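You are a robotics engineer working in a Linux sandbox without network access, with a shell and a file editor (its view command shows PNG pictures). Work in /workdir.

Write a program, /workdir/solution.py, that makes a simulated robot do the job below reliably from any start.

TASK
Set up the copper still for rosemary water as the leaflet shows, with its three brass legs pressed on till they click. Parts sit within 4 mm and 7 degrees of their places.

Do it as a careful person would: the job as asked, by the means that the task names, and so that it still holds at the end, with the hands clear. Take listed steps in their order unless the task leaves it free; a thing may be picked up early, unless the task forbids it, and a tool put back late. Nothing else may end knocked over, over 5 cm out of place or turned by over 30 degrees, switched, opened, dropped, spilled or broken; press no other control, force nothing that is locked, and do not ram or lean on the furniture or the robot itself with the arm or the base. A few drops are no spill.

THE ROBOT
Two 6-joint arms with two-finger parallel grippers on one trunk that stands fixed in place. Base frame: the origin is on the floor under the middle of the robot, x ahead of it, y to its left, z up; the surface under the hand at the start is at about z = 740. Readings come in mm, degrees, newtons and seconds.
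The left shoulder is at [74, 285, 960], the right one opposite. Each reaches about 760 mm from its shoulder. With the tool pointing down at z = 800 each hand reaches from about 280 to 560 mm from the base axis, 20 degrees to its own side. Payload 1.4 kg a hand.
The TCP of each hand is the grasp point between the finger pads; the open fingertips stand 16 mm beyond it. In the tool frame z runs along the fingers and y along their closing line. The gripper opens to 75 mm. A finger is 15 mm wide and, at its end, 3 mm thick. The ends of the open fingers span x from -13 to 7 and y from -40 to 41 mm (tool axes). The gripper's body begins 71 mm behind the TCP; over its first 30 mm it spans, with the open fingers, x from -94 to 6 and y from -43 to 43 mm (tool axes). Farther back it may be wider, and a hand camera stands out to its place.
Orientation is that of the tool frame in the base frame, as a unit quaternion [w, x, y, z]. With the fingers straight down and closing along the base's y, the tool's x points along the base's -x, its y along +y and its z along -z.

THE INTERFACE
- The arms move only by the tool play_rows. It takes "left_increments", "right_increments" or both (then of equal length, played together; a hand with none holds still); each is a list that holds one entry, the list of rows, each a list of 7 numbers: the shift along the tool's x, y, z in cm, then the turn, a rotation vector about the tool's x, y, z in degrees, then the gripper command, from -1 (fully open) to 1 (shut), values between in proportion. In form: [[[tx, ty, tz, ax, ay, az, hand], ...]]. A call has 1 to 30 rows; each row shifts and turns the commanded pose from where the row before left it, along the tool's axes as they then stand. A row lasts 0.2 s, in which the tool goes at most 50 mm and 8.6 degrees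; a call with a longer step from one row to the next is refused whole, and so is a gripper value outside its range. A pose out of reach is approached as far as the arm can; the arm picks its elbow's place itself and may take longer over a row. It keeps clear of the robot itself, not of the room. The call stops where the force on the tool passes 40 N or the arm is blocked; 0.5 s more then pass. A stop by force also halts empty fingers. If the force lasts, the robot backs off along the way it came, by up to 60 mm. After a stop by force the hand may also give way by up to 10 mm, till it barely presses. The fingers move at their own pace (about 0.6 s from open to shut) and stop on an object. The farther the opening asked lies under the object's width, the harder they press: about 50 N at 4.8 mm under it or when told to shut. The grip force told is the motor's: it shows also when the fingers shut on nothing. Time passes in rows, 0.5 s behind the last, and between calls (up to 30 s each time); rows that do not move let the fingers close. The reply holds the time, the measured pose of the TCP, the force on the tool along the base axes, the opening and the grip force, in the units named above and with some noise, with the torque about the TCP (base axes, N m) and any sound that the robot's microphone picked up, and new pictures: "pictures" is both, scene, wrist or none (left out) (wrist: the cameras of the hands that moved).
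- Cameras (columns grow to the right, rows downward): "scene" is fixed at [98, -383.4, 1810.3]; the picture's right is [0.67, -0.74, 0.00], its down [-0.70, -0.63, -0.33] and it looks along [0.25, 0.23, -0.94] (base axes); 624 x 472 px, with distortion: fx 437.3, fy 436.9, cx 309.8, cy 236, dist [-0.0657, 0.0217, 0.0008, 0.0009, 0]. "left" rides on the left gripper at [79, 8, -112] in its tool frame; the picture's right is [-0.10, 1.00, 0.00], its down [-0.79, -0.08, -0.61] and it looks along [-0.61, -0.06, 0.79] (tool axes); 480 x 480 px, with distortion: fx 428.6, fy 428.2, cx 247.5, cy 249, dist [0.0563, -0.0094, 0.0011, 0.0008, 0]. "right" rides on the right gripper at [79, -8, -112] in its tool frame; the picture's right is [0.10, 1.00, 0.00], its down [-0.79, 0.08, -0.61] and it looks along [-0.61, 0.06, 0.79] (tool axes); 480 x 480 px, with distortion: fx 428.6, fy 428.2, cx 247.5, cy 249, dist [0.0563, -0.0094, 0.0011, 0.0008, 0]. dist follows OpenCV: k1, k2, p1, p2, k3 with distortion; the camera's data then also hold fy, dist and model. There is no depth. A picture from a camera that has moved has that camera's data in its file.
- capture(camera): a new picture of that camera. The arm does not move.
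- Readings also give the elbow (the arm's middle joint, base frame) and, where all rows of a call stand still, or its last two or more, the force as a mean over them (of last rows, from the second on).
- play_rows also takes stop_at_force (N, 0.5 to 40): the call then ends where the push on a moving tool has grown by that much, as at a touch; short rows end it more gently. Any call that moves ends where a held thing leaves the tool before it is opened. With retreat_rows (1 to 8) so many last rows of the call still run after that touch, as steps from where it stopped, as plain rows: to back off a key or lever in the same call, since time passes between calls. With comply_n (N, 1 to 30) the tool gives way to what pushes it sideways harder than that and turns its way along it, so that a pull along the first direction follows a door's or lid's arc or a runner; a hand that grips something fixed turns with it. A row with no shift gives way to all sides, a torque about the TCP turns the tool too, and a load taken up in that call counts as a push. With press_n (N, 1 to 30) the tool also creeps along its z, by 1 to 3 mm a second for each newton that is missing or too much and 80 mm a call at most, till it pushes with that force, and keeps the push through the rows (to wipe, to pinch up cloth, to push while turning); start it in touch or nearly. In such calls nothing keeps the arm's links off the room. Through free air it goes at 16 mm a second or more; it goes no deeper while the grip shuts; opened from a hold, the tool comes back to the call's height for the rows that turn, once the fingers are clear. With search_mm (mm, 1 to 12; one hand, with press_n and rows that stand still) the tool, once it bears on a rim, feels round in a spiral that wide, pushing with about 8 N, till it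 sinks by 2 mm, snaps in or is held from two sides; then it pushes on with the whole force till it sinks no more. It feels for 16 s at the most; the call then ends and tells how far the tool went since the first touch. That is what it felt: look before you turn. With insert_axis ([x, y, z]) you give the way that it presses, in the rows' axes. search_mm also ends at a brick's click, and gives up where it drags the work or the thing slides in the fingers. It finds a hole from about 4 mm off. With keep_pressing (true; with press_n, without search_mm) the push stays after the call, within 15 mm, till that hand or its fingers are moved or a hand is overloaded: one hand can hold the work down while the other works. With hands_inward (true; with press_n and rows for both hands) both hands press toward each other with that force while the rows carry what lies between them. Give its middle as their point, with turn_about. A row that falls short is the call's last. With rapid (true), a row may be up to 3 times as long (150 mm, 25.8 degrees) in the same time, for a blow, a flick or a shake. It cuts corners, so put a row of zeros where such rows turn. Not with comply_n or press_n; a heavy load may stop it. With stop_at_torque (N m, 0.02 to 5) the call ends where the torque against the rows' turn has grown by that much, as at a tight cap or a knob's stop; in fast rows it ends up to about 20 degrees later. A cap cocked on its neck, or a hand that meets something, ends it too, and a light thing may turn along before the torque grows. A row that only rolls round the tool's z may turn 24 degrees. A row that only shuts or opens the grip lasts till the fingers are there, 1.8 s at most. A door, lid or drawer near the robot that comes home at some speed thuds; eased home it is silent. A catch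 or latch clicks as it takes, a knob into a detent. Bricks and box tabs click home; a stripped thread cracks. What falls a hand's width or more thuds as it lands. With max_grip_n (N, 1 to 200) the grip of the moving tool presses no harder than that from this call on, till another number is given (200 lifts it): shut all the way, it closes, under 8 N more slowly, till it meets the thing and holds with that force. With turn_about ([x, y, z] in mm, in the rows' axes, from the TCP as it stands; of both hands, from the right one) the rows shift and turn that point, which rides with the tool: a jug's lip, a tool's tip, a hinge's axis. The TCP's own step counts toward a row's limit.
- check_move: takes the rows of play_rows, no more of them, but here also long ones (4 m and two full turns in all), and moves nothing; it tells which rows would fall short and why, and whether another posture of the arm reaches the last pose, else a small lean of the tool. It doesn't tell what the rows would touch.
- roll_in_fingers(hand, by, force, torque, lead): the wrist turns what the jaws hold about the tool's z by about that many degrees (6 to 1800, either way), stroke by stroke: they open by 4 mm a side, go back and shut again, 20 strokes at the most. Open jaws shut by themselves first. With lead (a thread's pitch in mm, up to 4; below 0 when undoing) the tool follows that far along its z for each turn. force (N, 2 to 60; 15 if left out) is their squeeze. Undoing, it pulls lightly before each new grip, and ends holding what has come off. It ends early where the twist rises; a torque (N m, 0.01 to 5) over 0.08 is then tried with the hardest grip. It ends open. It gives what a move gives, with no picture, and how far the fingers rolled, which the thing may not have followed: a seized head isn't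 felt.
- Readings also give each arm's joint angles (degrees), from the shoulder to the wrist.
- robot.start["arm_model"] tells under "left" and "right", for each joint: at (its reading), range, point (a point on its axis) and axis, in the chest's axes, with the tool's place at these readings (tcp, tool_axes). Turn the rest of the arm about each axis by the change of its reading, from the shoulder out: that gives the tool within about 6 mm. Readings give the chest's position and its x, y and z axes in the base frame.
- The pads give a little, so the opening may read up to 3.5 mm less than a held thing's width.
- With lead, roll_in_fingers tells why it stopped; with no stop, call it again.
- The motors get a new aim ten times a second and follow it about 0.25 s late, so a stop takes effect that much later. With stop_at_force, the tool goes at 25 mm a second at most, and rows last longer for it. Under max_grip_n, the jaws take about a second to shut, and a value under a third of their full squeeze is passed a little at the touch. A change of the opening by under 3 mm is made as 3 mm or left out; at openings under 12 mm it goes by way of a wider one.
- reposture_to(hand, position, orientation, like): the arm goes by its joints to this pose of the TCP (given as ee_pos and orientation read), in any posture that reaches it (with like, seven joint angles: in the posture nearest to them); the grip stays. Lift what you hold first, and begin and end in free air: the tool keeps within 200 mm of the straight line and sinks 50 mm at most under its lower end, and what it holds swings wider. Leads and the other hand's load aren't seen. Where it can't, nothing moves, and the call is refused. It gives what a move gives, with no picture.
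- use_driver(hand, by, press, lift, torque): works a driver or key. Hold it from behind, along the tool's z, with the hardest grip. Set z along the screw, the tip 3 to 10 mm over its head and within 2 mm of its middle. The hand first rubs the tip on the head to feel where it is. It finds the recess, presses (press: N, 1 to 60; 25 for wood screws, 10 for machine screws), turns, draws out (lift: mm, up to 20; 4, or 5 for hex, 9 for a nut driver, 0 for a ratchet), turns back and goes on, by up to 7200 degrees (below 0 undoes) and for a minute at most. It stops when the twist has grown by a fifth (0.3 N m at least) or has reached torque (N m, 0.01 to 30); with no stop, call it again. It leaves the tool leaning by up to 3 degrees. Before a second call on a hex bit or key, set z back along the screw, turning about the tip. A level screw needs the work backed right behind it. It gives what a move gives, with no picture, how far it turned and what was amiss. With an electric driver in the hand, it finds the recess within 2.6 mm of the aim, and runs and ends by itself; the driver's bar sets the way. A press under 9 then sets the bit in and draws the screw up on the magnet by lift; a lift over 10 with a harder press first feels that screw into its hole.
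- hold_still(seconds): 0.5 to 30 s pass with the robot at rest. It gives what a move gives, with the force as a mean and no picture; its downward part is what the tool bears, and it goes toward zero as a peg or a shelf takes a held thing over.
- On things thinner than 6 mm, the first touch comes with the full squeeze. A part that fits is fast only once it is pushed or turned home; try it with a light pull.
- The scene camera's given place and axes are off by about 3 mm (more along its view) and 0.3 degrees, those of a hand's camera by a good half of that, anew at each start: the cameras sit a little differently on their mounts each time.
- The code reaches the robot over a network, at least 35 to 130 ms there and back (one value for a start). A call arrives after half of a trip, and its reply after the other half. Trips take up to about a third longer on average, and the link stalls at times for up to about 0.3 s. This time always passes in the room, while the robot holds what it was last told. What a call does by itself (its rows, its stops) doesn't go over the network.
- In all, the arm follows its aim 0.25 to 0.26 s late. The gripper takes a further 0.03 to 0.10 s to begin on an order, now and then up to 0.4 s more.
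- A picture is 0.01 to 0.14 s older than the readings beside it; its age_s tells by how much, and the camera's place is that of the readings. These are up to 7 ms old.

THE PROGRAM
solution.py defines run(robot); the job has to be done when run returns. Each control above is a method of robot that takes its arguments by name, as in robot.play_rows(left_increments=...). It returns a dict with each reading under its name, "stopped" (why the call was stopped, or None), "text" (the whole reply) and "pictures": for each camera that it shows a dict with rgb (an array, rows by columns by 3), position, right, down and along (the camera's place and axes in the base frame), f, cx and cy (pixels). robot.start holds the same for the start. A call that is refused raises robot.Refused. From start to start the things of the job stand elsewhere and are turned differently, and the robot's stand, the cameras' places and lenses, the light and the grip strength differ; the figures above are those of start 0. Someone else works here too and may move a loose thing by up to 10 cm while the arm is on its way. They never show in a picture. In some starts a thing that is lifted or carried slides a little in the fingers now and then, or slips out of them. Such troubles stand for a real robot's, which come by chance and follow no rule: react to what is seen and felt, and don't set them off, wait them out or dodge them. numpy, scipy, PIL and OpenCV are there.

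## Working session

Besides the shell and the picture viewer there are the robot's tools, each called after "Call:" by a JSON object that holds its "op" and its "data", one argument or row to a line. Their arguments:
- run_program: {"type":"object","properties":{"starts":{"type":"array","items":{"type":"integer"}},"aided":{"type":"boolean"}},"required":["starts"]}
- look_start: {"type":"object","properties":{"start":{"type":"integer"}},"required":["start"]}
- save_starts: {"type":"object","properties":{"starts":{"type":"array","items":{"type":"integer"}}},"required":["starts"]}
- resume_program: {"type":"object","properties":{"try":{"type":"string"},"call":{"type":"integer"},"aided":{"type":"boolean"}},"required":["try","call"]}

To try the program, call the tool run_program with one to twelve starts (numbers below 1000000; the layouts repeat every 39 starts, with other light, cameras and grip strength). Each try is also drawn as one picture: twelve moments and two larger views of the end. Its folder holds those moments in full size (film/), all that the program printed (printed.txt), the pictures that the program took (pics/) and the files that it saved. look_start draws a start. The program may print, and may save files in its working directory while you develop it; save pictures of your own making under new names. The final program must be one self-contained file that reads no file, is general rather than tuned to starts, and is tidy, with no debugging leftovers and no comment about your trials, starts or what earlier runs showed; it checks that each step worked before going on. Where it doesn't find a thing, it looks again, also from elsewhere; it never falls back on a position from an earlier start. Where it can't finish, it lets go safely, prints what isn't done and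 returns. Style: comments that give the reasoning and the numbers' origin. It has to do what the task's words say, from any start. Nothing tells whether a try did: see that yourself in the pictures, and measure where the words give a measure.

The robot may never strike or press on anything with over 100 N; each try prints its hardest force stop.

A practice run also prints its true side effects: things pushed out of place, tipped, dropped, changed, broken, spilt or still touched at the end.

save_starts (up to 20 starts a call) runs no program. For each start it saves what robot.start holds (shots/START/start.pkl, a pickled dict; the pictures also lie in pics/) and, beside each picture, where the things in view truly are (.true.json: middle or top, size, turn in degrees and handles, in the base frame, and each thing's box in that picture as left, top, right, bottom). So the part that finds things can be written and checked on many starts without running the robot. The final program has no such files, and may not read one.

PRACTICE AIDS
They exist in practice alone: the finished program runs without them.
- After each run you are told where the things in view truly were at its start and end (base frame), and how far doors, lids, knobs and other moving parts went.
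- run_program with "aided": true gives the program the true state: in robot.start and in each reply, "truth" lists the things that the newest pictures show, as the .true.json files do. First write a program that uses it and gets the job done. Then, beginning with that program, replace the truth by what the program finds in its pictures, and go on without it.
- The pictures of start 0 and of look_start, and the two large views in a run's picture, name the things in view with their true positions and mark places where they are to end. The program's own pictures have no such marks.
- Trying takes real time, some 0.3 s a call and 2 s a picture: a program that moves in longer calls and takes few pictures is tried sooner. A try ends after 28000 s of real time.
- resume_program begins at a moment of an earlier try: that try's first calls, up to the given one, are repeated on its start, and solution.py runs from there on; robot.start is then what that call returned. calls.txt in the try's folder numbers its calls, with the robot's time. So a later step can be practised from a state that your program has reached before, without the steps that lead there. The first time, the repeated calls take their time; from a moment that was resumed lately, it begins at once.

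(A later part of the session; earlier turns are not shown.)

```bash
cd /workdir; cat src/i_survey.py
```

```text
# ----------------------------------------------------------------------------------------------
# Finding things: the plinth, then by it the arms' errors, then the board, then the parts.
# ----------------------------------------------------------------------------------------------
def overlapping(a, b):
    """Whether two (kind, pose) would be the same object."""
    centres = [apply(T, kind.shape.centre) for kind, T in (a, b)]
    return norm((centres[0] - centres[1])[:2]) < 0.6 * (a[0].shape.high[1] + b[0].shape.high[1]) + 4


class Surveyor(Planner):
    def view(self, arm, target, wish=lambda sight, q: 0):
        """Look down at a point from high enough to pass over whatever is not known yet."""
        self.park(self.other(arm))
        choices = self.viewpoint(arm, target, (290, 340, 400, 470), (40, 50, 60, 70, 80), lambda sight, q: (
            wish(sight, q) + 3 * (1 - sight[:, 2]) + abs(q[:, 5]) / 100), (self.plinth,))
        if not self.visit(arm, choices):
            return []
        picture = arm.picture()
        if self.plinth:
            self.look(arm, self.plinth, picture=picture)
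        return [View(picture, arm.camera.pose, self.fixed() * bool(self.board) + self.other(arm).body())]

    def find_plinth(self):
        """It stands level on the board, which fixes the room's height and upright for the filter."""
        self.things, self.plinth = [], None
        plinth = Thing(self.belief, PLINTH, np.eye(4), np.zeros(6))
        for (x, y), arm in itertools.product(((480, -40), (400, -120), (560, 60), (560, -160), (400, 120)), self.arms):
            for view in self.view(arm, np.r_[self.random.normal((x, y), 15), BOARD_TOP]):
                view.include([(TABLE_SHAPE, on(300, 0, BOARD_TOP))])
                fits = []
                for _, T in sorted(view.guesses(PLINTH, lambda point: BOARD_TOP), key=lambda guess: -guess[0])[:6]:
                    plinth.reset(None, T, [20, 20, 0.3, 0.1, 0.1, 5])
                    sighting = self.sight(arm, view.picture, plinth)
                    # With one ring alone in view, it would fit as well turned half round that ring.
                    rings = apply(sighting.pose, np.array([BIG_RING, SMALL_RING])[:, :3, 3])
                    if sighting.quality > 0.62 and view.picture.clear(view.picture.project(rings)).all():
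                        fits.append((sighting, T))
                if fits:
                    sighting, T = max(fits, key=lambda fit: fit[0].quality)
                    plinth.reset(None, T, [300, 300, 0.3, 0.1, 0.1, 50])    # the guess came from this same picture
                    self.accept(arm, plinth, sighting)
                    self.things, self.plinth, self.placed["plinth"] = [plinth], plinth, plinth
                    return
        raise Trouble("the plinth is not to be seen")

    def calibrate(self, arm):
        """Six sightings of the plinth, from postures as unlike as may be, pin the arm's errors down."""
        postures, views, missed = [arm.joints], [], 0
        for attempt in range(20):
            self.park(self.other(arm))
            choices = self.viewpoint(
                arm, self.plinth.middle, (290, 350, 420), (35, 50, 65, 80), spins=(-35, 0, 35), without=(self.plinth,),
                wish=lambda sight, q: -norm((q[:, None] - postures) * [1.5, 1, 1, 1, 1, 0.7]).min(1) / 25 * (attempt > 0))
            if not self.visit(arm, choices):
                break
            postures.append(arm.joints)
            picture = arm.picture()
            sighting = self.sight(arm, picture, self.plinth)
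            if sighting.quality > 0.6 and sighting.surprise < 50:
                self.accept(arm, self.plinth, sighting)
                views, missed = views + [View(picture, arm.camera.pose, self.other(arm).body())], 0
            elif (missed := missed + 1) % 3 == 0:       # an earlier fit was wrong, or the plinth was moved
                self.belief.cov[arm.slots, arm.slots] += Arm.SPREADS.ravel() ** 2
                self.find_plinth()
                postures, views = [arm.joints], []
            if len(views) == 6:
                return views[2:]
        raise Trouble(f"the {arm.side} hand's camera does not make out the plinth")

    def find_board(self, views):
        """The rectangle of the board's size that holds the most of its colour; it lies square to the robot."""
        for arm, sign in zip(self.arms[::-1], (-1, 1)):
            for ahead in (-130, 20):
                views += self.view(arm, self.plinth.middle + [ahead, 380 * sign, 0])
        x, y = np.arange(100, 800, 4), np.arange(-700, 700, 4)
        points = np.stack(grid(x, y, [BOARD_TOP]), 1)
        votes, counts = np.zeros((2, len(points)))
        for view in views:
            at = apply(inv(view.camera), points)
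            uv = view.picture.project(at)
            seen = view.picture.clear(uv) & (at[:, 2] > 50) & (norm(at) < 700)
            mat, table = (view.picture.likeness(np.full(len(uv), material), uv) for material in (MAT, TABLE))
            votes, counts = votes + seen * (mat - table), counts + seen
        size = (BOARD.shape.high[1::-1] / 2).round().astype(int) + 1
        total = cv2.blur((votes / np.maximum(counts, 1)).reshape(len(x), len(y)), tuple(size), borderType=0)
        T = pose(p=points[total.argmax()] - 8 * Z)
        self.board = self.add(BOARD, T, [0.5, 0.5, 0.1, 0.02, 0.02, 0.1])
        cov = np.diag([8, 8, 0.3, 0.1, 0.1, 1.5]) ** 2
        self.board.local = agree(views, BOARD, T, [(PLINTH.shape, self.plinth.pose), (TABLE_SHAPE, T)], cov)[1]
        for view in views:
            view.include(self.fixed())
        return views

    def cover(self, views, near, reach, aside):
        """More views, until they show all of the table within `reach` of a point."""
        cells = apply(self.board.pose, np.stack(grid(np.arange(-190, 290, 24), np.arange(-528, 529, 24), [35]), 1))
        cells = cells[(distance_to(self.fixed(), cells, 10) > 5) & (norm((cells - near)[:, :2]) < reach)]
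        more = []
        while True:
            for view in views + more:
                cells = cells[~view.shows(cells)]
            if not len(cells):
                return more
            arm = self.arms[not np.any(cells[:, 1] > 0)]
            own = cells[(cells[:, 1] > 0) == (arm.side == "left")]
            crowd = norm(own[:, None] - own) < 110
            target = own[crowd[crowd.sum(1).argmax()]].mean(0)
            target = own[norm(own - target).argmin()]
            toward = direction(heading(arm.parent.pose[:3, 3] - target) + aside, 55)
            more += self.view(arm, target, lambda sight, q: angle(sight, toward) / 15 * bool(aside))
            cells = cells[norm(cells - target) > 40]

    def identify(self, kinds, views):
        """Add the things of these kinds that the views show, after one more look at each from another side."""
        def choose(finds, least):
            chosen, wanted = [], list(kinds)
            for quality, kind, T in sorted(finds, key=lambda find: -find[0]):
                taken = chosen + [(t.kind, t.pose) for t in self.loose()]
                if quality > least and kind in wanted and not any(overlapping((kind, T), other) for other in taken):
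                    chosen.append((kind, T))
                    wanted.remove(kind)
            return chosen

        finds = [(quality, kind, T) for kind in dict.fromkeys(kinds) for quality, T in search(views, kind, self.floor_at)]
        likely = choose(finds, 0.3)
        for kind, T in sorted(likely, key=lambda find: find[1][1, 3]):
            target, others = apply(T, kind.shape.centre), [(k.shape, U) for k, U in likely if U is not T]
            known = [unit(view.camera[:3, 3] - target) for view in views if view.shows(target[None])[0]] or [Z]
            views += self.view(self.arms[bool(target[1] < 0)], target, lambda sight, q: (
                2 * np.isfinite(trace([(shape, shifted(U, -target)) for shape, U in others], sight)[0])
                - np.minimum(angle(sight[:, None], np.array(known)).min(1), 40) / 12))
        finds = [(kind, *agree(views[::-1], kind, T, [(k.shape, U) for k, U in likely if not overlapping((kind, T), (k, U))]))
                 for quality, kind, T in finds if quality > 0.25]
        for kind, T in choose([(quality, kind, T) for kind, quality, T in finds], 0.38):
            self.add(kind, T, np.zeros(6)).doubt([2, 2, 1.5, 3, 3, kind.folds], pose(p=kind.shape.centre))
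            kinds.remove(kind)
            for view in views:
                view.include([(kind.shape, T)])

    def locate(self, kinds, near, views=()):
        """Search for things: round a point, then all over the table, then again from either side."""
        for arm in self.arms:
            self.park(arm)
        views, self.keep_out = list(views), [(UNSEEN, np.eye(4))]
        try:
            for reach, aside in ((140, 0), (2000, 0), (2000, 50), (2000, -50))[len(kinds) > 2:]:
                if kinds:
                    views += self.cover([] if aside else views, near, reach, aside)
                    self.identify(kinds, views)
        finally:
            self.keep_out = []

    def confirm(self, things):
        """Look at things from up to three sides. Gives those that were not found."""
        missing = [thing for thing in things if not thing.fast]
        for thing in things:
            sides = [Z]
            while thing in missing and len(sides) < 4:
                arms = sorted(self.arms, key=lambda arm: norm(arm.parent.pose[:3, 3] - thing.middle))
                arm = next((arm for arm in arms if not arm.held), arms[0])
                self.park(self.other(arm))
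                if not self.visit(arm, self.viewpoint(
                        arm, thing.middle, (240, 300, 380), (20, 35, 50, 65, 80), without=(thing,),
                        wish=lambda sight, q: -np.minimum(angle(sight[:, None], np.array(sides)).min(1), 45) / 15)):
                    break
                sides.append(unit(arm.camera.pose[:3, 3] - thing.middle))
                found = self.look(arm, *dict.fromkeys([self.plinth, *missing]))
                missing = [other for other in missing if not found.get(other)]
        return missing

    def follow_plinth(self):
        """It has been shifted, with all that is on it."""
        self.plinth.doubt([50, 50, 0, 0, 0, 15])
        self.keep_out = [(UNSEEN, on(0, 0, 160))]
        try:
            for arm, aside in itertools.product(self.arms, (0, 80, -80)):
                if self.view(arm, self.plinth.middle + aside * Y) and self.belief.relation(self.plinth, self.board)[1][0, 0] < 25:
                    return
        finally:
            self.keep_out = []
        raise Trouble("the plinth is not to be seen")

    def survey(self):
        self.keep_out = [(UNSEEN, np.eye(4))]
        self.find_plinth()
        views = self.find_board([view for arm in self.arms for view in self.calibrate(arm)])
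        self.locate([step.kind for step in STEPS], self.plinth.middle, views)
```

```bash
cd /workdir; cat src/j_build.py
```

```text
# ----------------------------------------------------------------------------------------------
# The job
# ----------------------------------------------------------------------------------------------
class Lost(Trouble):
    def __init__(self, *things):
        super().__init__(f"the {things[0].kind.name} is not where it was")
        self.things = things


class Builder(Surveyor):
    def bearers(self, step):
        """What is worth sighting to know a seat: the plinth, then what rests on it."""
        return list(dict.fromkeys([self.plinth] + [self.placed[name] for name, _, _ in step.mates]))

    def seat(self, step):
        """The upright pose that brings the part's points nearest to their mates."""
        there = np.array([apply(self.placed[name].pose, point) for name, point, _ in step.mates])
        own = np.array([point for _, _, point in step.mates], float)
        a, b = ((points - points.mean(0)) @ [1, 1j, 0] for points in (own, there))
        R = about(Z, np.angle(np.vdot(a, b), deg=True))
        return pose(R, there.mean(0) - R @ own.mean(0))

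    def off_seat(self, thing, step):
        """How far (mm) a thing is beside and above its seat, and how far (degrees) it is tilted."""
        shift = thing.pose[:3, 3] - self.seat(step)[:3, 3]
        return norm(shift[:2]), shift[2], angle(thing.pose[:3, 2], Z)

    def fetch(self, arm, thing, grasp, turn, rise):
        def tool(back=0):
            return thing.pose @ grasp.tools[turn] @ on(0, 0, -back)

        def see():
            if self.look(arm, thing).get(thing) is False:
                raise Lost(thing)

        # A first look from well away: someone may have moved it, or put something else in the way.
        self.park(self.other(arm))
        ready = arm.solve(tool(STANDOFF))
        self.visit(arm, self.viewpoint(arm, thing.middle, (240, 290), (35, 50, 65, 80), without=(thing,),
                                       wish=lambda sight, q: norm(q - ready) / 25))
        near = [other for other in self.loose() if norm(other.middle - thing.middle) < 150]
        found = self.look(arm, self.plinth, *near)
        if doubtful := [other for other in near if found.get(other) is False and other not in self.vouched]:
            raise Lost(*doubtful)
        if not np.isfinite(self.effort(arm, tool()[None], grasp.loose, 30, (thing,))[0]):
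            raise Trouble(f"the {thing.kind.name} lies otherwise than it seemed")
        arm.grip(self.widest(arm, arm.solve(np.stack([tool(), tool(20), tool(STANDOFF)])), grasp, (thing,)))
        self.travel(arm, arm.solve(tool(STANDOFF)))
        see()
        try:
            # Joints that hardly turn on the way in stay a little off; a new approach allows for that.
            lead = np.zeros(3)
            for attempt in range(4):
                arm.glide(shifted(tool(25), lead))
                arm.glide(shifted(tool(), lead), 4)
                see()
                miss = tool()[:3, 3] - arm.pose[:3, 3]
                trace_("reach", miss)
                if norm(miss) < 2 + 0.4 * attempt:
                    break
                lead += 0.5 * miss
            else:
                raise Trouble(f"the fingers do not get round the {thing.kind.name}")
            arm.grip(0, thing.kind.squeeze)
            if not -4.5 < arm.width - grasp.width < 3:
                raise Trouble(f"the fingers shut to {arm.width:.0f} mm on the {thing.kind.name}")
        except Trouble:
            arm.grip(max(arm.opening, grasp.loose))
            arm.glide(arm.pose @ on(0, 0, -STANDOFF))
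            raise
        self.take(arm, thing, grasp, turn)
        arm.glide(shifted(arm.pose, rise * Z), 4)
        self.check_hold(arm)
        self.look(arm, thing)

    def take(self, arm, thing, grasp, turn):
        """The pads have centred what they hold between them, and set its axis along their faces."""
        middle = apply(TURNS[turn], [0, grasp.offset, grasp.middle])
        local = inv(arm.pose) @ thing.pose
        R = swing(local[:3, 2], local[:3, 2] * [1, 0, 1]) @ local[:3, :3]
        local = pose(R, apply(local, middle) * [1, 0, 1] - R @ middle)
        thing.home = thing.pose
        thing.reset(arm, local, [1.2, 0.7, 1.2, 2, 3, 2], pose(R.T, middle))
        arm.load(thing, grasp)

    def check_hold(self, arm):
        if arm.width < 2.5:
            raise Trouble(f"the {arm.held.kind.name} slipped out")
        arm.held.doubt([0.5, 0.5, 0.8, 1, 1, 0.3 * arm.held.kind.folds], pose(p=arm.grasp.middle * Z))

    def release(self, arm, bearers):
        thing, away = arm.held, arm.pose @ on(0, 0, -STANDOFF)
        arm.grip(self.widest(arm, np.array([arm.joints, arm.solve(away)]), arm.grasp, (thing,)))
        arm.load(None)
        thing.attach(bearers[-1])
        thing.doubt([1, 1, 1, 2, 2, thing.kind.folds / 2])
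        arm.glide(arm.pose @ on(0, 0, -STANDOFF), 4)
        if not self.look(arm, *[t for t in bearers if t is not self.board], thing).get(thing) and self.confirm([thing]):
            raise Lost(thing)

    def set_down(self, arm, spot):
        thing = arm.held
        self.travel(arm, arm.solve(shifted(spot, 30 * Z) @ inv(thing.local)))
        self.check_hold(arm)
        self.look(arm, thing)
        arm.glide(shifted(spot, -2 * Z) @ inv(thing.local), 3, False)
        self.release(arm, [self.board])

    def put_aside(self, arm):
        """Put the held part back where it was, or on a free spot."""
        thing = arm.held
        spots = np.concatenate([spot @ TURNS for spot in self.spots(thing)] + [thing.home[None]])
        costs = self.effort(arm, spots @ inv(thing.local), arm.grasp.loose, 30, (thing,))
        if not np.isfinite(costs.min()):
            raise NoWay(f"there is no room for the {thing.kind.name}")
        self.set_down(arm, spots[costs.argmin()])

    def assist(self, arm, step, target, sides):
        """Bring the other hand's camera to see a fit from low down, and from a side not seen from yet."""
        helper, things = self.other(arm), (arm.held, *self.bearers(step))
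        helper.grip(Arm.OPEN)
        choices = self.viewpoint(helper, target, (200, 250, 310, 380), (12, 22, 34, 48), without=things, wish=lambda sight, q: (
            2 * np.sum((sight[:, :2] @ np.array(sides).T) ** 2, 1) + 2 * sight[:, 2]))
        if self.visit(helper, choices):
            sides.append(unit((helper.camera.pose[:3, 3] - target)[:2]))
            return True
        return False

    def insert(self, arm, step):
        thing, helper, bearers = arm.held, self.other(arm), self.bearers(step)
        if step.clicks and self.sits(thing, step) and self.press(arm):
            return
        turns = TURNS[::len(TURNS) // thing.kind.folds if thing.kind.folds else 1]
        costs = self.effort(arm, self.seat(step) @ turns @ inv(thing.local), arm.grasp.loose, step.rise, (thing,))
        if not np.isfinite(costs.min()):
            raise NoWay(f"the {step.name} cannot be seated as it is held")

        def at(height, lead=0):
            return shifted(self.seat(step) @ turns[costs.argmin()], height * Z + aside + lead)

        def watch(*eyes):
            self.check_hold(arm)
            for eye in eyes or (arm, helper)[:len(sides)]:
                for other, found in self.look(eye, *bearers, thing).items():
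                    misses[other] = 0 if found else misses.get(other, 0) + 1
            if gone := [other for other in misses if misses[other] >= 4]:
                raise Lost(*gone)

        aside, misses = np.zeros(3), {}
        self.travel(arm, arm.solve(at(step.rise + 12) @ inv(thing.local)))
        arm.plumb(at(step.rise), UPRIGHT)
        watch(arm)
        target = at(step.rise - 12)[:3, 3]
        sides = [unit((arm.camera.pose[:3, 3] - target)[:2])]
        self.keep_out = [piece for back in (0, STANDOFF)
                         for piece in arm.body(arm.solve(at(0) @ inv(thing.local) @ on(0, 0, -back)))]
        try:
            for _ in range(2):
                if self.assist(arm, step, target, sides):
                    watch(helper)
        finally:
            self.keep_out = []

        hover, lead = step.depth + 3, np.zeros(3)
        for attempt in range(6):
            # After two misses, try round about: some holes are out of sight.
            aside = 0.5 * np.sqrt(max(attempt - 1, 0)) * direction(self.random.uniform(0, 360))
            for rehearsal in range(4):
                if arm.fit(arm.joints, at(hover), UPRIGHT)[1] > 0.6:
                    arm.plumb(at(step.rise), UPRIGHT, 5)
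                    arm.trim(at(hover))
                arm.plumb(at(hover + 15), UPRIGHT, 5)
                # A joint that would hardly turn on the way down would only jerk: it stays too.
                turning = abs(arm.fit(arm.joints, at(0), UPRIGHT)[0] - arm.joints)[UPRIGHT]
                free = [j for j, change in zip(UPRIGHT, turning) if change > 0.8 or change > turning.min()]
                arm.plumb(at(hover, lead), free, learn=rehearsal + attempt == 0)
                miss = (at(hover) - thing.pose)[:3, 3] * [1, 1, 0]
                outward = direction(heading(at(0)[:3, 3] - arm.parent.pose[:3, 3]))
                lead += (0.8 if rehearsal + attempt else 0.4) * outward * (outward @ miss)
                watch()
                trace_("hover", step.name, miss, outward @ miss, arm.fit(arm.joints, at(hover), UPRIGHT)[1], self.off_seat(thing, step), free)
                if arm.fit(arm.joints, at(hover), UPRIGHT)[1] < 0.7 + 0.15 * rehearsal and abs(outward @ miss) < 1.5:
                    break
            else:
                continue
            arm.plumb(at(hover + 15), free, 5)
            # First only into the mouth: should it stand on the rim, the push stays light.
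            for height in (step.depth - 8, -2) if step.depth > 8 else (-2,):
                arm.plumb(at(height, lead), free, learn=False)
                for nudge in range(3):
                    trace_("down", height, (thing.pose - at(0))[:3, 3], self.off_seat(thing, step), arm.force)
                    if self.off_seat(thing, step)[1] < max(height, 0) + 3 or nudge == 2:
                        break
                    # The joints' friction keeps a chamfer from guiding the part: lead it to the middle.
                    watch()
                    miss = (at(0) - thing.pose)[:3, 3] * [1, 1, 0]
                    arm.plumb(at(height, 0.5 * miss), [0] + UPRIGHT, 2, False)
                if self.off_seat(thing, step)[1] > max(height, 0) + 3.5:
                    break
            watch()
            _, height, tilt = self.off_seat(thing, step)
            trace_("seen", (thing.pose - at(0))[:3, 3], self.off_seat(thing, step))
            if height < step.depth - 3 and self.press(arm) if step.clicks else height < 2.5 and tilt < 5:
                return
            arm.plumb(at(step.rise), UPRIGHT, 5, False)
            for bearer in bearers[1:]:      # the touch may have shifted it within its play
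                bearer.doubt([0.3, 0.3, 0, 0.2, 0.2, 0])
            watch()
        raise Trouble(f"the {step.name} does not go in")

    def press(self, arm):
        """Push a leg down, harder each time, until it is heard to click; that takes about 15 N."""
        for force in (19, 23, 27):
            if not arm.clicks:
                with contextlib.suppress(Trouble):
                    arm.push(-force * Z)
                trace_("press", force, arm.clicks)
        return arm.clicks > 0

    def sits(self, thing, step):
        """At this height it can only be in its fit, which leaves it a millimetre; the rest is the sight's error."""
        beside, height, tilt = self.off_seat(thing, step)
        return beside < 5 and abs(height) < 3 and tilt < 6

    def tick_off(self, thing, step):
        """The part sits. What lies under it is built in now, and is never to be pulled at again."""
        upright = pose(swing(thing.pose[:3, 2], Z) @ thing.pose[:3, :3], self.seat(step)[:3, 3])
        thing.attach(self.bearers(step)[-1])
        if step.clicks:
            thing.reset(self.plinth, inv(self.plinth.pose) @ upright, [0.2, 0.2, 0.2, 0.3, 0.3, 0])
        thing.expect(upright, [0.6, 0.6, 1, 0.6, 0.6, 999])
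        for other in self.placed.values():
            if other.kind.grips and np.all(abs(apply(inv(thing.pose), other.middle)[:2]) < thing.shape.high[:2]):
                other.fast = True
        self.placed[step.name] = thing

    def perform(self, step, shunned):
        """One leg of a part's way to its seat."""
        loose = [thing for thing in self.loose() if thing.kind is step.kind]
        arm = next((arm for arm in self.arms if arm.held), None)
        for thing in loose:
            if thing.parent not in self.arms and self.sits(thing, step) and not step.clicks:
                return self.tick_off(thing, step)
        if arm is None:
            if not loose:
                self.locate([step.kind], self.plinth.middle)
                raise Trouble(f"the {step.name} was missing")
            plans = []
            for thing in loose:
                with contextlib.suppress(NoWay):
                    plans.append((*self.plan(thing, self.seat(step), step.rise, shunned), thing))
            if not plans:
                raise NoWay(f"no hand can bring the {step.name} to its place")
            _, arm, grasp, turn, spot, thing = min(plans, key=lambda plan: plan[0])
            shunned.append((arm, grasp))
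            trace_("plan", step.name, _, arm.side, grasp.pitch, grasp.width, turn, spot is not None, thing.middle)
            # What stands at the seat has to come out of it; but a leg there may be fast, and is only pressed.
            rise = 30 if self.off_seat(thing, step)[0] > 30 else step.rise * (not self.sits(thing, step))
            self.fetch(arm, thing, grasp, turn, rise)
            if spot is not None:
                return self.set_down(arm, spot)
        thing = arm.held
        if thing.kind is not step.kind:
            return self.put_aside(arm)
        try:
            self.insert(arm, step)
        except Trouble as trouble:
            beside, height, _ = self.off_seat(thing, step)
            if beside < 20 and height < step.rise - 5 and arm.width > 2.5:
                arm.glide(shifted(arm.pose, (step.rise - height) * Z), 4)
            if isinstance(trouble, NoWay):
                self.put_aside(arm)
            raise
        if step.clicks:     # it is one piece with the plinth now, whatever happens next
            thing.fast, self.placed[step.name] = True, thing
        self.release(arm, self.bearers(step))
        trace_("released", step.name, self.off_seat(thing, step))
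        if not (thing.fast or self.sits(thing, step)):
            raise Lost(thing)
        self.tick_off(thing, step)

    def recover(self, step, doubtful):
        """Find out where things stand now."""
        doubtful, lost = list(doubtful), []
        for arm in self.arms:
            if thing := arm.held:
                arm.send(inverse(arm.aim)[None].repeat(6, 0))       # the fingers need a second to shut on nothing
                if arm.width > 2.5:
                    if thing in doubtful:
                        doubtful.remove(thing)
                        thing.doubt([8, 8, 8, 15, 15, 5 * thing.kind.folds], pose(p=arm.grasp.middle * Z))
                    continue
                arm.load(None)
                arm.grip(arm.width + 20)
                # It has dropped: into its seat if it was over that, else nearly straight down.
                doubtful += [other for other in self.things
                             if other.kind.grips and norm((other.middle - thing.middle)[:2]) < 150]
                below = shifted(thing.pose, (self.floor_at(thing.middle) - thing.kind.lowest(thing.pose[:3, :3])
                                             - thing.pose[2, 3]) * Z)
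                over = thing.kind is step.kind and self.off_seat(thing, step)[0] < 15
                thing.reset(None, self.seat(step) if over else below, [3, 3, 2, 4, 4, thing.kind.folds])
        # A placed part that is in doubt counts as loose, until it is seen to sit.
        self.placed = {name: thing for name, thing in self.placed.items()
                       if thing.fast or thing is self.plinth or thing not in doubtful}
        for thing in self.confirm(list(dict.fromkeys(doubtful))):
            if thing is self.plinth:
                self.follow_plinth()
            else:
                self.things.remove(thing)
                lost.append(thing)
        self.vouched = doubtful
        if lost and not any(arm.held for arm in self.arms):
            self.locate([thing.kind for thing in lost], lost[0].middle)

    def undone(self):
        return [step for step in STEPS if step.name not in self.placed]

    def build(self):
        """The steps in order; after any trouble, see how things stand and go on from there."""
        self.plinth or self.survey()
        self.vouched, shunned, tries = [], {step: [] for step in STEPS}, dict.fromkeys(STEPS, 0)
        while self.undone() and tries[step := self.undone()[0]] < TRIES:
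            tries[step] += 1
            try:
                self.perform(step, shunned[step])
            except Trouble as trouble:
                trace_("TROUBLE", trouble)
                with contextlib.suppress(Trouble):
                    self.recover(step, trouble.things)

    def finish(self):
        """Put down whatever is still held, and take the hands away."""
        for arm in self.arms:
            with contextlib.suppress(Trouble):
                if arm.held:
                    self.put_aside(arm)
        for arm in self.arms:
            with contextlib.suppress(Trouble):
                self.park(arm)


TRIES = 8
```

```bash
cd /workdir; cat src/c_parts.py src/d_pic.py
```

```text
# ----------------------------------------------------------------------------------------------
# The kit. Each part's frame has its origin under its middle and z up as it sits in the still.
# Overall sizes are the kit's; the profiles were fitted to close pictures of the parts.
# ----------------------------------------------------------------------------------------------
class Kind:
    """grips: zones for the pads, best first: lowest and highest z, width, distance from the axis.
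    folds: in how many turns about z it looks alike (0: round). lies: its axis' tilts when lying."""

    def __init__(self, name, pieces, grips=(), folds=0, lies=(), squeeze=30, stands=True):
        self.name, self.shape, self.grips = name, Shape(*pieces), grips
        self.folds, self.lies, self.squeeze, self.stands = folds, lies, squeeze, stands

    def attitudes(self):
        """The turns in which it may rest, close enough together for its edges to take over."""
        step = min(20, 1200 / self.shape.radius)
        yaws = [np.arange(0, 360 / self.folds, step) if self.folds else [0]] + [
            np.arange(0, 360, step) if tilt < 180 else [0] for tilt in self.lies]
        return np.concatenate([about(Z, yaw) @ about(X, tilt) for yaw, tilt in zip(yaws, (0, *self.lies))])

    def lowest(self, R):
        return (self.shape.corners @ R[2]).min()


def on(x, y=0.0, z=0.0):
    return pose(p=(x, y, z))


def gloom(radius, low, high):
    """Fills a deep hollow, where nothing has its own colour or can be made out."""
    return Lathe((0, low, OTHER), (radius, low), (radius, high), (0, high), plain=True, trust=0)


TABLE_TOP, BOARD_TOP = 740, 748
BIG_RING, SMALL_RING = on(-68, 0, 20), on(66, 0, 20)
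PINS = [pose(p=46 * direction(a)) for a in (0, 120, 240)]
ARCH = np.array([(-67, 0, 20), (-67, 0, 34), (-65.3, 0, 40.5), (-60.5, 0, 45.3), (-54, 0, 47)])
ARCH = np.r_[ARCH, ARCH[::-1] * [-1, 1, 1]]

PLINTH = Kind("plinth", [
    Box((-135, -64.8, 0), (135, 64.8, 19.8), WOOD, 2.8),
    Lathe((45.5, 0, WOOD), (45.5, 7, STEEL), (42.4, 7), (41.1, 4, WOOD), (41.1, 0), at=BIG_RING),
    Lathe((21.5, 0, WOOD), (21.5, 7, STEEL), (18.9, 7), (17.9, 4.8, WOOD), (17.9, 0), at=SMALL_RING),
    *[Lathe((3.5, 0, WOOD), (3.5, 10.4, STEEL), (2.9, 12), (0, 12), at=SMALL_RING @ pin) for pin in PINS]], folds=1)
HOLDERS = Shape(*[Lathe((outer, 8, MAT), (outer, top), (inner, top), (inner, 8), at=on(x, y), trust=0.3)
                  for x, y, inner, outer, top in ((-105, 67, 4.5, 8.5, 20), (-105, -67, 4.5, 8.5, 20),
                                                  (-110, -265, 6, 11, 20), (-100, -340, 3.5, 8.5, 21),
                                                  (0, -350, 5, 10, 27))])
BOARD = Kind("board", [Box((-160, -400, 0), (160, 400, 8), MAT, 1.5), *HOLDERS.lathes], folds=1)
BOILER = Kind("boiler", [Lathe(
    (0, 0, COPPER), (39.2, 0), (40.1, 1), (40.1, 7.2), (42, 12), (44.8, 17), (46.4, 22), (46.7, 28), (45.3, 34),
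    (42.5, 40), (36.5, 46), (25.1, 54), (25.1, 70), (23, 70), (22.3, 53), (43, 28), (38, 3), (0, 3))],
    [(57, 70, 50, 0)], squeeze=40)
BOTTLE = Kind("bottle", [Lathe(
    (0, 0, BLUE), (15.6, 0), (16.8, 1.2), (16.8, 33.6), (9, 41.2), (9, 54), (6, 54), (6, 42), (0, 42))],
    [(43.5, 54, 18, 0), (15, 33, 34, 0)], lies=(90,))
SEAL = Kind("seal", [Lathe((25.7, 0, RED), (29, 0), (29, 11), (22, 11), (22, 8), (25.7, 8), (25.7, 0))],
            [(5, 11, 8, 25)], squeeze=15)
CONE = Kind("drip cone", [Lathe(
    (0, 0, WHITE), (4.2, 0), (5.2, 1), (5.2, 11), (7.8, 11), (14.3, 22), (15.9, 27), (15.9, 33), (13.8, 33),
    (11.5, 23), (2.5, 13), (0, 13))], [(23, 33, 32, 0)], lies=(66,), squeeze=20, stands=False)
COLUMN = Kind("column", [Lathe(
    (17.4, 0, BRASS), (20, 0), (21.2, 1.2), (21.2, 12, COPPER), (25, 12), (25, 24.2), (25.8, 25.4), (25, 26.6),
    (25, 42.3), (25.8, 43.5), (25, 44.7), (25, 62), (22.9, 62), (22.3, 12, BRASS), (17.4, 12), (17.4, 0)),
    gloom(22, 14, 50)],
    [(42, 62, 50, 0), (24, 44, 50, 0)], lies=(90,))
BASKET = Kind("herb basket", [Lathe(
    (0, 0, MIRROR), (19.4, 0), (20.6, 1.2), (20.6, 28.4, STEEL), (18.1, 28.4), (18.1, 22, HERB), (3, 22, OTHER),
    (3, 48.8, BLACK), (6, 48.8), (6, 63), (4.8, 64), (0, 64))], [(52, 64, 12, 0), (8, 28, 41, 0)], lies=(90, 112))
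DOME = Kind("dome", [Lathe(
    (0, 44, COPPER), (17.5, 12, BRASS), (17.5, 0), (20, 0), (21.2, 1.2), (21.2, 12, COPPER), (25.2, 12), (27.2, 17),
    (28.8, 23), (28.2, 29), (25.8, 35), (21.3, 40), (11, 45), (8.6, 47.5), (8, 50, BRASS), (8, 62), (6.3, 62),
    (4.6, 60, COPPER), (4.6, 52), (0, 52))], [(51, 62, 16, 0), (16, 34, 58, 0)], lies=(125, 72))
LEG = Kind("leg", [Lathe(
    (0, 13, BRASS), (4.2, 13), (4.2, 1.5), (5.5, 0), (7, 0), (7, 92), (4, 92), (4, 99), (2.2, 101), (0, 101))],
    [(70, 92, 14, 0)], lies=(90,), squeeze=60)
CRADLE = Kind("cradle", [
    Lathe((8.2, 0, BLACK), (40.4, 0), (40.4, 5), (34.5, 5), (34.5, 17), (31.9, 17), (30.6, 15), (30.6, 5), (8.2, 5),
          (8.2, 0)),
    *[Lathe((4.8, 0, BLACK), (9, 0), (9, 7), (4.8, 7), (4.8, 0), at=pin) for pin in PINS]],
    [(9, 17, 69, 0), (10, 17, 5, 32)], folds=3)
COOLER = Kind("cooler", [Lathe(
    (4.6, 0, COPPER), (28.4, 0), (29.6, 1.2), (29.6, 56), (30.7, 58), (29.7, 60), (26.7, 60), (26.7, 3), (4.6, 3),
    (4.6, 0))], [(40, 60, 60, 0), (22, 42, 60, 0)], lies=(90,))
COIL = Kind("coil", [
    Lathe((0, 0, COPPER), (3.1, 0), (4.1, 1), (4.1, 18, BRASS), (14.1, 18), (14.1, 23.2), (0, 23.2)),
    Lathe((14, 25.5, COPPER), (19.8, 25.5), (21.8, 29.5), (21.8, 64), (19.8, 68), (14, 68), (14, 25.5), plain=True, trust=0.15),
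    Lathe((4.9, 66, COPPER), (4.9, 79.7, BRASS), (8, 79.7), (8, 93), (6.3, 93), (4.5, 91, COPPER), (4.5, 83), (0, 83))],
    [(80, 93, 16, 0), (38, 60, 44, 0)], lies=(90,), stands=False)
PIPE = Kind("pipe", [
    *[rod(a, b, 5.3, COPPER) for a, b in zip(ARCH, ARCH[1:])],
    Lathe((7, 49, BRASS), (7, 68), (4.6, 68), (3.2, 66.5, COPPER), (3.2, 57), (0, 57)),
    *[Lathe((0, 0, BRASS), (2.5, 0), (3.8, 1.5), (3.8, 10.8), (7.4, 10.8), (7.4, 19.8), (0, 19.8), at=on(x))
      for x in (-67, 67)]], [(55, 68, 14, 0)], folds=2, lies=(90,), squeeze=40, stands=False)
THERMOMETER = Kind("thermometer", [Lathe(
    (0, 0, STEEL), (2.3, 0), (2.3, 13.7), (5.9, 13.7), (5.9, 18.3), (15, 18.3), (15, 28.5), (13.4, 30, WHITE), (0, 30))],
    [(19.5, 30, 30, 0)], lies=(90, 40, 180), squeeze=20, stands=False)

# What stands round the board, from the middle of its underside: table, wall, shelves, a cloth, and
# the wedge that the leaning leaflet stays within however it is turned.
TABLE_SHAPE = Shape(Box((-215, -665, -30), (640, 550, 0), TABLE), rod((385, -550, 0), (385, -550, 75), 125, OTHER))
AROUND = Shape(Box((-900, -900, 0), (900, -660, 900)), Box((150, 590, 0), (900, 900, 250)),
               Hull([(x, y, z) for x, z in ((182, 0), (335, 270), (600, 0), (600, 270)) for y in (-290, 240)], OTHER),
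               rod((600, 0, 0), (600, 0, 1), 1, OTHER))
# The robot's own platform and mast, in the base frame.
STAND = Shape(Box((-120, -452, 793), (166, 452, 861)), rod((0, 0, 860), (0, 0, 1500), 45, OTHER),
              *[rod((60, y, 860), (60, y, 1000), 50, OTHER) for y in (-300, 300)])
# Until the table has been seen, the hands keep above the tallest part and over the near half.
UNSEEN = Shape(Box((168, -900, 700), (900, 900, 860)), rod((168, 0, 700), (168, 0, 701), 1, OTHER))
FAR_HALF = Shape(Box((530, -900, 700), (900, 900, 1020)), Box((0, -900, 700), (900, -600, 1500)), rod((530, 0, 700), (530, 0, 701), 1, OTHER))


class Step:
    """A part and its seat. Each mate names what bears it, a point of that, and the part's point
    that comes to lie there. It slides `depth` mm into its fit, and is lowered `drop` mm in all."""

    def __init__(self, name, kind, mates, depth, drop=0, clicks=False):
        self.name, self.kind, self.mates, self.depth, self.clicks = name, kind, mates, depth, clicks
        self.rise = max(depth, drop) + 18


FOOT = (0, 0, 0)
# The leaflet's steps 2 to 13; its first is the plinth, which stands ready.
STEPS = [
    Step("boiler", BOILER, [("plinth", BIG_RING[:3, 3], FOOT)], 7),
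    Step("bottle", BOTTLE, [("plinth", SMALL_RING[:3, 3], FOOT)], 7, 12),
    Step("lower seal", SEAL, [("boiler", (0, 0, 62), FOOT)], 8),
    Step("drip cone", CONE, [("bottle", (0, 0, 43), FOOT)], 11),
    Step("column", COLUMN, [("lower seal", (0, 0, -1), FOOT)], 12),
    Step("herb basket", BASKET, [("column", (0, 0, 15), FOOT)], 47),
    Step("upper seal", SEAL, [("column", (0, 0, 54), FOOT)], 8, 22),
    Step("dome", DOME, [("upper seal", (0, 0, -1), FOOT)], 12, 23),
    *[Step(f"leg {i + 1}", LEG, [("plinth", (SMALL_RING @ pin)[:3, 3], FOOT)], 12, clicks=True)
      for i, pin in enumerate(PINS)],
    Step("cradle", CRADLE, [(f"leg {i + 1}", (0, 0, 92), pin[:3, 3]) for i, pin in enumerate(PINS)], 9),
    Step("cooler", COOLER, [("cradle", (0, 0, 5), FOOT)], 12),
    Step("coil", COIL, [("cooler", (0, 0, 4), (0, 0, 18))], 18, 75),
    Step("pipe", PIPE, [("dome", (0, 0, 62), (-67, 0, 10.8)), ("coil", (0, 0, 93), (67, 0, 10.8))], 11),
    Step("thermometer", THERMOMETER, [("pipe", (0, 0, 68), (0, 0, 13.7))], 14)]


# ----------------------------------------------------------------------------------------------
# Pictures
# ----------------------------------------------------------------------------------------------
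# A colour is (light, tint, warmth): log brightness, log red/green less 0.4 of the warmth (the share
# that goes with a lamp's colour), log green/blue; all relative to the grey fingers, which removes
# exposure and cast. Material, mean and spread, as measured on the kit:
COLOURS = np.array([
    [MAT, 0.98, -0.110, 0.00, 0.25, 0.016, 0.035],
    [TABLE, 1.28, 0.016, 0.12, 0.25, 0.016, 0.04],
    [WOOD, 0.45, 0.172, 0.23, 0.30, 0.030, 0.07],
    [COPPER, 0.55, 0.36, 0.57, 0.40, 0.07, 0.16],
    [COPPER, 1.30, 0.24, 0.28, 0.30, 0.07, 0.12],       # its glare
    [COPPER, -0.10, 1.00, 0.80, 0.40, 0.45, 0.35],      # its hollows
    [BRASS, 0.40, -0.20, 1.15, 0.35, 0.16, 0.33],
    [RED, 0.55, 0.92, 0.11, 0.35, 0.10, 0.08],
    [BLUE, 0.30, -0.05, -0.60, 0.45, 0.15, 0.28],
    [BLUE, 0.65, 0.03, -0.12, 0.30, 0.08, 0.16],        # its sides, which mirror the table
    [STEEL, 1.00, 0.008, 0.01, 0.35, 0.028, 0.07],
    [BLACK, -0.30, 0.005, -0.03, 0.45, 0.04, 0.07],
    [BLACK, -0.25, 0.10, 0.06, 0.30, 0.05, 0.08],       # beside copper
    [WHITE, 1.10, -0.005, -0.055, 0.45, 0.018, 0.045],
    [WHITE, 0.85, 0.010, 0.04, 0.35, 0.020, 0.05],      # its underside, lit by the table
    [HERB, 0.15, -0.41, 0.30, 0.30, 0.07, 0.08],
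    [MIRROR, 0.78, -0.09, 0.01, 0.25, 0.025, 0.04],     # bright steel over the mat
    [MIRROR, 0.80, 0.00, 0.06, 0.30, 0.035, 0.05]])     # and elsewhere
SHADE = np.array([-0.9, 0, 0.11])       # in the hand's shadow there is only the room's warmer light


def colour_features(rgb):
    r, g, b = np.moveaxis(np.log(rgb + 4), -1, 0)      # the 4 keeps the grain of dark pixels small
    return np.stack([np.log(rgb.mean(-1) + 4), r - g - 0.4 * (g - b), g - b], -1)


def colour_bin(colour):
    """Index into the table of likenesses; the bins are finest near grey, where materials crowd."""
    light = np.clip(colour[..., 0] * 6 + 12.5, 0, 31).astype(np.int32)
    hue = np.clip(np.arcsinh(colour[..., 1:] * np.float32([14, 10])) * 7 + 28.5, 0, 55).astype(np.int32)
    return (light * 56 + hue[..., 0]) * 56 + hue[..., 1]


@functools.lru_cache(maxsize=None)
def likeness_table():
    """For each material and colour bin how well they fit: 1 for the material that fits best."""
    hues = np.sinh((np.arange(56) - 28) / 7)
    colours = np.stack(grid((np.arange(32) - 12) / 6, hues / 14, hues / 10), -1)
    fits = np.zeros((OTHER, len(colours)))
    for material, *row in COLOURS:
        for shade, share in ((0, 1), (SHADE, 0.3 * (material != BLACK))):
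            odds = np.sum(((colours - shade - row[:3]) / row[3:]) ** 2, -1)
            fits[int(material)] += share * (1 + odds / 5) ** -4 / np.sqrt(np.prod(row[3:]))
    return np.sqrt(np.concatenate([fits / fits.max(0), np.ones_like(fits[:1])])).astype(np.float32)


def sample(image, uv):
    flat = np.ascontiguousarray(uv.reshape(len(uv), -1, 2), np.float32)
    out = cv2.remap(image, flat, None, cv2.INTER_LINEAR, borderMode=cv2.BORDER_REPLICATE)
    return out.reshape(uv.shape[:-1] + image.shape[2:])


class Lens:
    def __init__(self, data):
        self.focal = np.array([data["f"], data.get("fy", data["f"])], float)
        self.middle = np.array([data["cx"], data["cy"]], float) - 0.5
        self.dist = np.array(data.get("dist", np.zeros(5)), float)
        self.size = np.array(np.shape(data["rgb"])[1::-1])

    def project(self, points):
        """Pixels of points in the camera's frame (OpenCV's lens model)."""
        x, y = np.moveaxis(points[..., :2] / np.maximum(points[..., 2:], 1), -1, 0)
        k1, k2, p1, p2, k3 = self.dist
        rr = np.minimum(x * x + y * y, 2)
        gain = 1 + rr * (k1 + rr * (k2 + rr * k3))
        return np.stack([x * gain + 2 * p1 * x * y + p2 * (rr + 2 * x * x),
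                         y * gain + 2 * p2 * x * y + p1 * (rr + 2 * y * y)], -1) * self.focal + self.middle

    def rays(self, uv):
        flat = (uv - self.middle) / self.focal
        points = np.concatenate([flat, np.ones_like(flat[..., :1])], -1)
        for _ in range(2):
            points[..., :2] += (uv - self.project(points)) / self.focal
        return unit(points)


class Picture(Lens):
    def __init__(self, data, mount, opening):
        super().__init__(data)
        hand = np.zeros(self.size[::-1], np.uint8)
        for hull in hand_shape(opening).hulls[:-2]:
            corners = self.project(apply(inv(mount), hull.corners))
            cv2.fillConvexPoly(hand, cv2.convexHull(corners.round().astype(np.int32)), 1)
        outside = cv2.distanceTransform(1 - hand, cv2.DIST_L2, 3)
        self.free = outside > 4 + np.arange(self.size[1])[:, None] ** 2 / 25000     # nearer is less sure
        self.rgb = cv2.GaussianBlur(np.asarray(data["rgb"], np.float32), (0, 0), 0.8)
        self.grey = colour_features(np.median(self.rgb[cv2.erode(hand, np.ones((25, 25))) > 0][::7], 0))
        self.colour = colour_features(cv2.GaussianBlur(self.rgb, (0, 0), 0.6)) - self.grey
        self.colour -= self._lighting()
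        self.bin = colour_bin(self.colour)

    def _lighting(self):
        """The light changes over the table, and is not the fingers'. Mat, table and plinth show how."""
        off = self.colour[5::10, 5::10, None] - COLOURS[:3, 1:4]
        light, blur = np.zeros(3), functools.partial(cv2.GaussianBlur, ksize=(0, 0), sigmaX=8, borderType=0)
        for spread in ([0.6, 0.035, 0.12], [0.5, 0.025, 0.08], [0.4, 0.02, 0.06]):
            weight = self.free[5::10, 5::10, None] / (1 + np.sum(((off - light[..., None, :]) / spread) ** 2, -1)) ** 2
            light = blur(np.sum(off * weight[..., None], 2)) / (blur(weight.sum(2)) + 0.003)[..., None]
        return cv2.resize(light.astype(np.float32), self.free.shape[::-1])

    def clear(self, uv):
        inside = np.all((uv > 3) & (uv < self.size - 4), -1)
        u, v = np.moveaxis(np.where(inside[..., None], uv + 0.5, 0).astype(int), -1, 0)
        return inside & self.free[v, u]

    def likeness(self, material, uv):
        """The fit of the colour at uv (n, ..., 2) to each row's material (n)."""
        u, v = np.moveaxis(np.clip(uv + 0.5, 0, self.size - 1).astype(int), -1, 0)
        return likeness_table()[material.reshape((-1,) + (1,) * (u.ndim - 1)), self.bin[v, u]]


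class Outline:
    """The visible edges of a shape at pose T in the camera, with the materials on both sides."""

    def __init__(self, picture, shape, T, others, most=600):
        points, tangents, active = shape.edges(-T[:3, 3] @ T[:3, :3])
        source = np.flatnonzero(active & (shape.trust > 0))
        at = apply(T, points[source])
        uv = picture.project(at)
        keep = np.flatnonzero((at[:, 2] > 30) & picture.clear(uv))
        # Samples closer than 3 px along an edge would only repeat each other.
        stride = max(1.0, 3 * norm(apply(T, shape.centre)) / picture.focal[0] / shape.SPACING * (not shape.hulls),
                     len(keep) / most)
        keep = keep[np.arange(0, len(keep) - 0.5, stride).astype(int)]
        source, at, uv = source[keep], at[keep], uv[keep]
        along = picture.project(at + 0.2 * tangents[source] @ T[:3, :3].T) - uv
        normal = unit(along)[:, ::-1] * [1, -1]
        rays = picture.rays(np.concatenate([uv - 1.5 * normal, uv + 1.5 * normal]))
        distance, material, index = (a.reshape(2, -1) for a in trace([(shape, T)] + others, rays))
        pixel = norm(at) / picture.focal[0]
        # An edge shows if the shape is there on one side, and the sight gets that far on one side.
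        seen = np.any(index == 0, 0) & (distance.max(0) > norm(at) - 0.7 - 3 * pixel)
        seen &= ~np.any((index != 0) & (distance < norm(at) - 4), 0) & (norm(along) > 0.05 / pixel)
        seen &= shape.hit(-T[:3, 3] @ T[:3, :3], unit(at) @ T[:3, :3])[0] > norm(at) - 4
        # A faint edge (one material) right beside a plain one (two materials) would snap to that.
        strong = (material[0] != material[1]) & ~((material.max(0) == MIRROR) & (material.min(0) <= TABLE))
        if np.any(seen & strong):
            seen &= strong | (cKDTree(uv[seen & strong]).query(uv)[0] > 3.5)
        self.source, self.uv, self.normal = source[seen], uv[seen], normal[seen]
        self.local, self.material, self.own = points[self.source], material[:, seen], index[:, seen] == 0
        self.weight = np.where(strong[seen], 1, 0.35) * shape.trust[self.source]

    def __len__(self):
        return len(self.uv)

    def response(self, picture, uv, rows=slice(None)):
        """Contrast across the edges if they lay at uv (n, ..., 2), and a merit from 0 to 1.

        The merit grows with the contrast (half at a twentieth of the brightness) and with the fit
        of the colours on both sides; what lies behind the shape is less certain and counts less."""
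        shape = (-1,) + (1,) * (uv.ndim - 2)
        normal = self.normal[rows].reshape(shape + (2,))
        before, after = sample(picture.rgb, uv - 0.8 * normal), sample(picture.rgb, uv + 0.8 * normal)
        contrast = norm(after - before)
        merit = picture.clear(uv) / (1 + ((0.0144 * (before + after).sum(-1) + 2.5) / (contrast + 1e-3)) ** 2)
        for k, sign in enumerate((-1, 1)):
            floor = np.where(self.own[k, rows], 0.12, 0.35).reshape(shape)
            merit = merit * (floor + (1 - floor) * picture.likeness(self.material[k, rows], uv + sign * 2 * normal))
        return contrast, merit

    def candidates(self, picture, reach):
        """Along each normal, the offsets (px) of the peaks of contrast and their merits."""
        s = np.arange(-reach, reach + 0.1, 0.7)
        contrast, merit = self.response(picture, self.uv[:, None] + s[:, None] * self.normal[:, None])
        a, b, c = contrast[:, :-2], contrast[:, 1:-1], contrast[:, 2:]
        offset = s[1:-1] + 0.7 * np.clip(0.5 * (c - a) / np.maximum(2 * b - a - c, 1e-6), -0.5, 0.5)
        merit = ((b > a) & (b >= c)) * merit[:, 1:-1]
        order = np.argsort(-merit, 1)[:, :5]
        return np.take_along_axis(offset, order, 1), np.take_along_axis(merit, order, 1)

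    def jacobian(self, picture, T):
        """Pixels along each normal for a step of the pose."""
        at = apply(T, self.local)
        flat = self.normal * picture.focal / at[:, 2:]
        shift = np.c_[flat, -np.sum(flat * at[:, :2], 1) / at[:, 2]] @ T[:3, :3]
        return np.c_[shift, np.cross(self.local, shift) * RAD]


class Sighting:
    """The pose of a shape whose edges fit a picture best, given a guess and its covariance.

    others, as (shape, pose), may hide it, and so may riders, whose poses count from its own.
    quality is the share of the edges that were found (0 to 1), information tells how sharply they
    fix the pose, and step leads from the guess to it."""
    FEWEST = 14

    def __init__(self, picture, shape, guess, cov, others, riders=(), start=np.zeros(6)):
        def around():
            return others + [(rider, self.pose @ T) for rider, T in riders]

        self.guess, self.pose, self.step, self.quality = guess, stepped(guess, start), start, 0.0
        self.outline = Outline(picture, shape, self.pose, around())
        if not self.visible:
            return
        J, rest = self.outline.jacobian(picture, self.pose), cov
        if np.percentile(np.sum(J @ cov * J, 1), 90) > 2.5 ** 2:
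            rest = self._slide(picture, cov)
        self.doubt = np.sqrt(np.percentile(np.sum(J @ rest * J, 1), 90))
        # From wide to narrow, each edge is drawn to the peaks near it in proportion to their merits.
        rounds = ((31.5, (16, 12, 9)), (18.9, (9, 7, 5)), (10.5, (5, 3.5, 2.5)), (6.3, (2.5, 1.8, 1.2)),
                  (3.5, (1.1, 0.8, 0.7)))
        prior = np.linalg.inv(cov)
        for reach, widths in rounds[np.sum(self.doubt < np.array([8, 4.5, 2])):]:
            if self.step is not start:
                self.outline = Outline(picture, shape, self.pose, around())
            if not self.visible:
                return
            offset, merit = self.outline.candidates(picture, reach)
            # The 7th unknown: blur and glare make a silhouette look up to half a pixel fat or thin.
            J = np.c_[self.outline.jacobian(picture, self.pose), -np.diff(1.0 * self.outline.own, axis=0).T]
            x, before, P = np.zeros(7), np.r_[self.step, 0], block_diag(prior, 0.3 ** -2)
            for width in np.repeat(widths, 3):
                share = merit * np.exp(-0.5 * ((offset - (J @ x)[:, None]) / width) ** 2)
                share /= share.sum(1, keepdims=True) + 0.1
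                weight = self.outline.weight / width ** 2 / 2
                H = J.T @ ((weight * share.sum(1))[:, None] * J)
                x = np.linalg.solve(H + P, J.T @ (weight * np.sum(share * offset, 1)) - P @ before)
            self.step = self.step + x[:6]
            self.pose = stepped(guess, self.step)
        self.found = share.sum(1)
        self.edge = np.average(self.found, weights=self.outline.weight)
        self.fill = self._fill(picture, shape, around())
        self.quality = self.edge * self.fill
        # Hundreds of edges would claim hundredths of a mm; the models and the light allow only this.
        H = H[:6, :6] - np.outer(H[6, :6], H[6, :6]) / (H[6, 6] + P[6, 6])
        sight, A = -self.pose[:3, 3] @ self.pose[:3, :3] - shape.centre, adjoint(pose(p=shape.centre))
        floor = block_diag(0.1 ** 2 * np.eye(3) + 0.002 ** 2 * np.outer(sight, sight),
                           (8 / shape.radius) ** 2 * np.eye(3))
        damping = np.linalg.inv(np.eye(6) + H @ A @ floor @ A.T)
        self.information = damping @ H
        self.step = np.linalg.solve(self.information + prior, damping @ (H + prior) @ self.step)
        self.pose, self.surprise = stepped(guess, self.step), self.step @ prior @ self.step

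    @property
    def visible(self):
        return len(self.outline) >= self.FEWEST

    def _fill(self, picture, shape, others):
        """How well the colours within the outline fit."""
        uv = self.outline.uv
        uv = np.stack(grid(*np.linspace(uv.min(0), uv.max(0), 18).T), 1)
        _, material, index = trace([(shape, self.pose)] + others, picture.rays(uv))
        inside = (index == 0) & picture.clear(uv)
        return (picture.likeness(material[inside], uv[inside]).sum() + 1) / (inside.sum() + 1.5)

    def _slide(self, picture, cov):
        """Shift the whole outline over the part of the picture where it may be. Gives the doubt that is left."""
        middle = self.outline.local.mean(0)
        nudged = apply(stepped(self.pose, np.eye(6) * 0.01), middle[None])[:, 0]
        G = (picture.project(nudged) - picture.project(apply(self.pose, middle))).T / 0.01
        C = G @ cov @ G.T + np.eye(2)
        spread = np.sqrt(np.diag(C))
        shifts = np.stack(grid(*[np.arange(-3.5 * s, 3.5 * s, max(1.2, np.sqrt(spread.prod()) / 9)) for s in spread]), 1)
        odds = np.sum(shifts @ np.linalg.inv(C) * shifts, 1)
        shifts, odds = shifts[odds < 12], odds[odds < 12]
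        rows = slice(None, None, 1 + len(self.outline) // 100)
        merit = self.outline.response(picture, self.outline.uv[rows, None] + shifts, rows)[1]
        best = np.argmax(self.outline.weight[rows] @ merit * (1 - 0.01 * odds))
        self.step = self.step + cov @ G.T @ np.linalg.solve(C, shifts[best])
        self.pose = stepped(self.guess, self.step)
        return cov - cov @ G.T @ np.linalg.solve(C, G @ cov)
```

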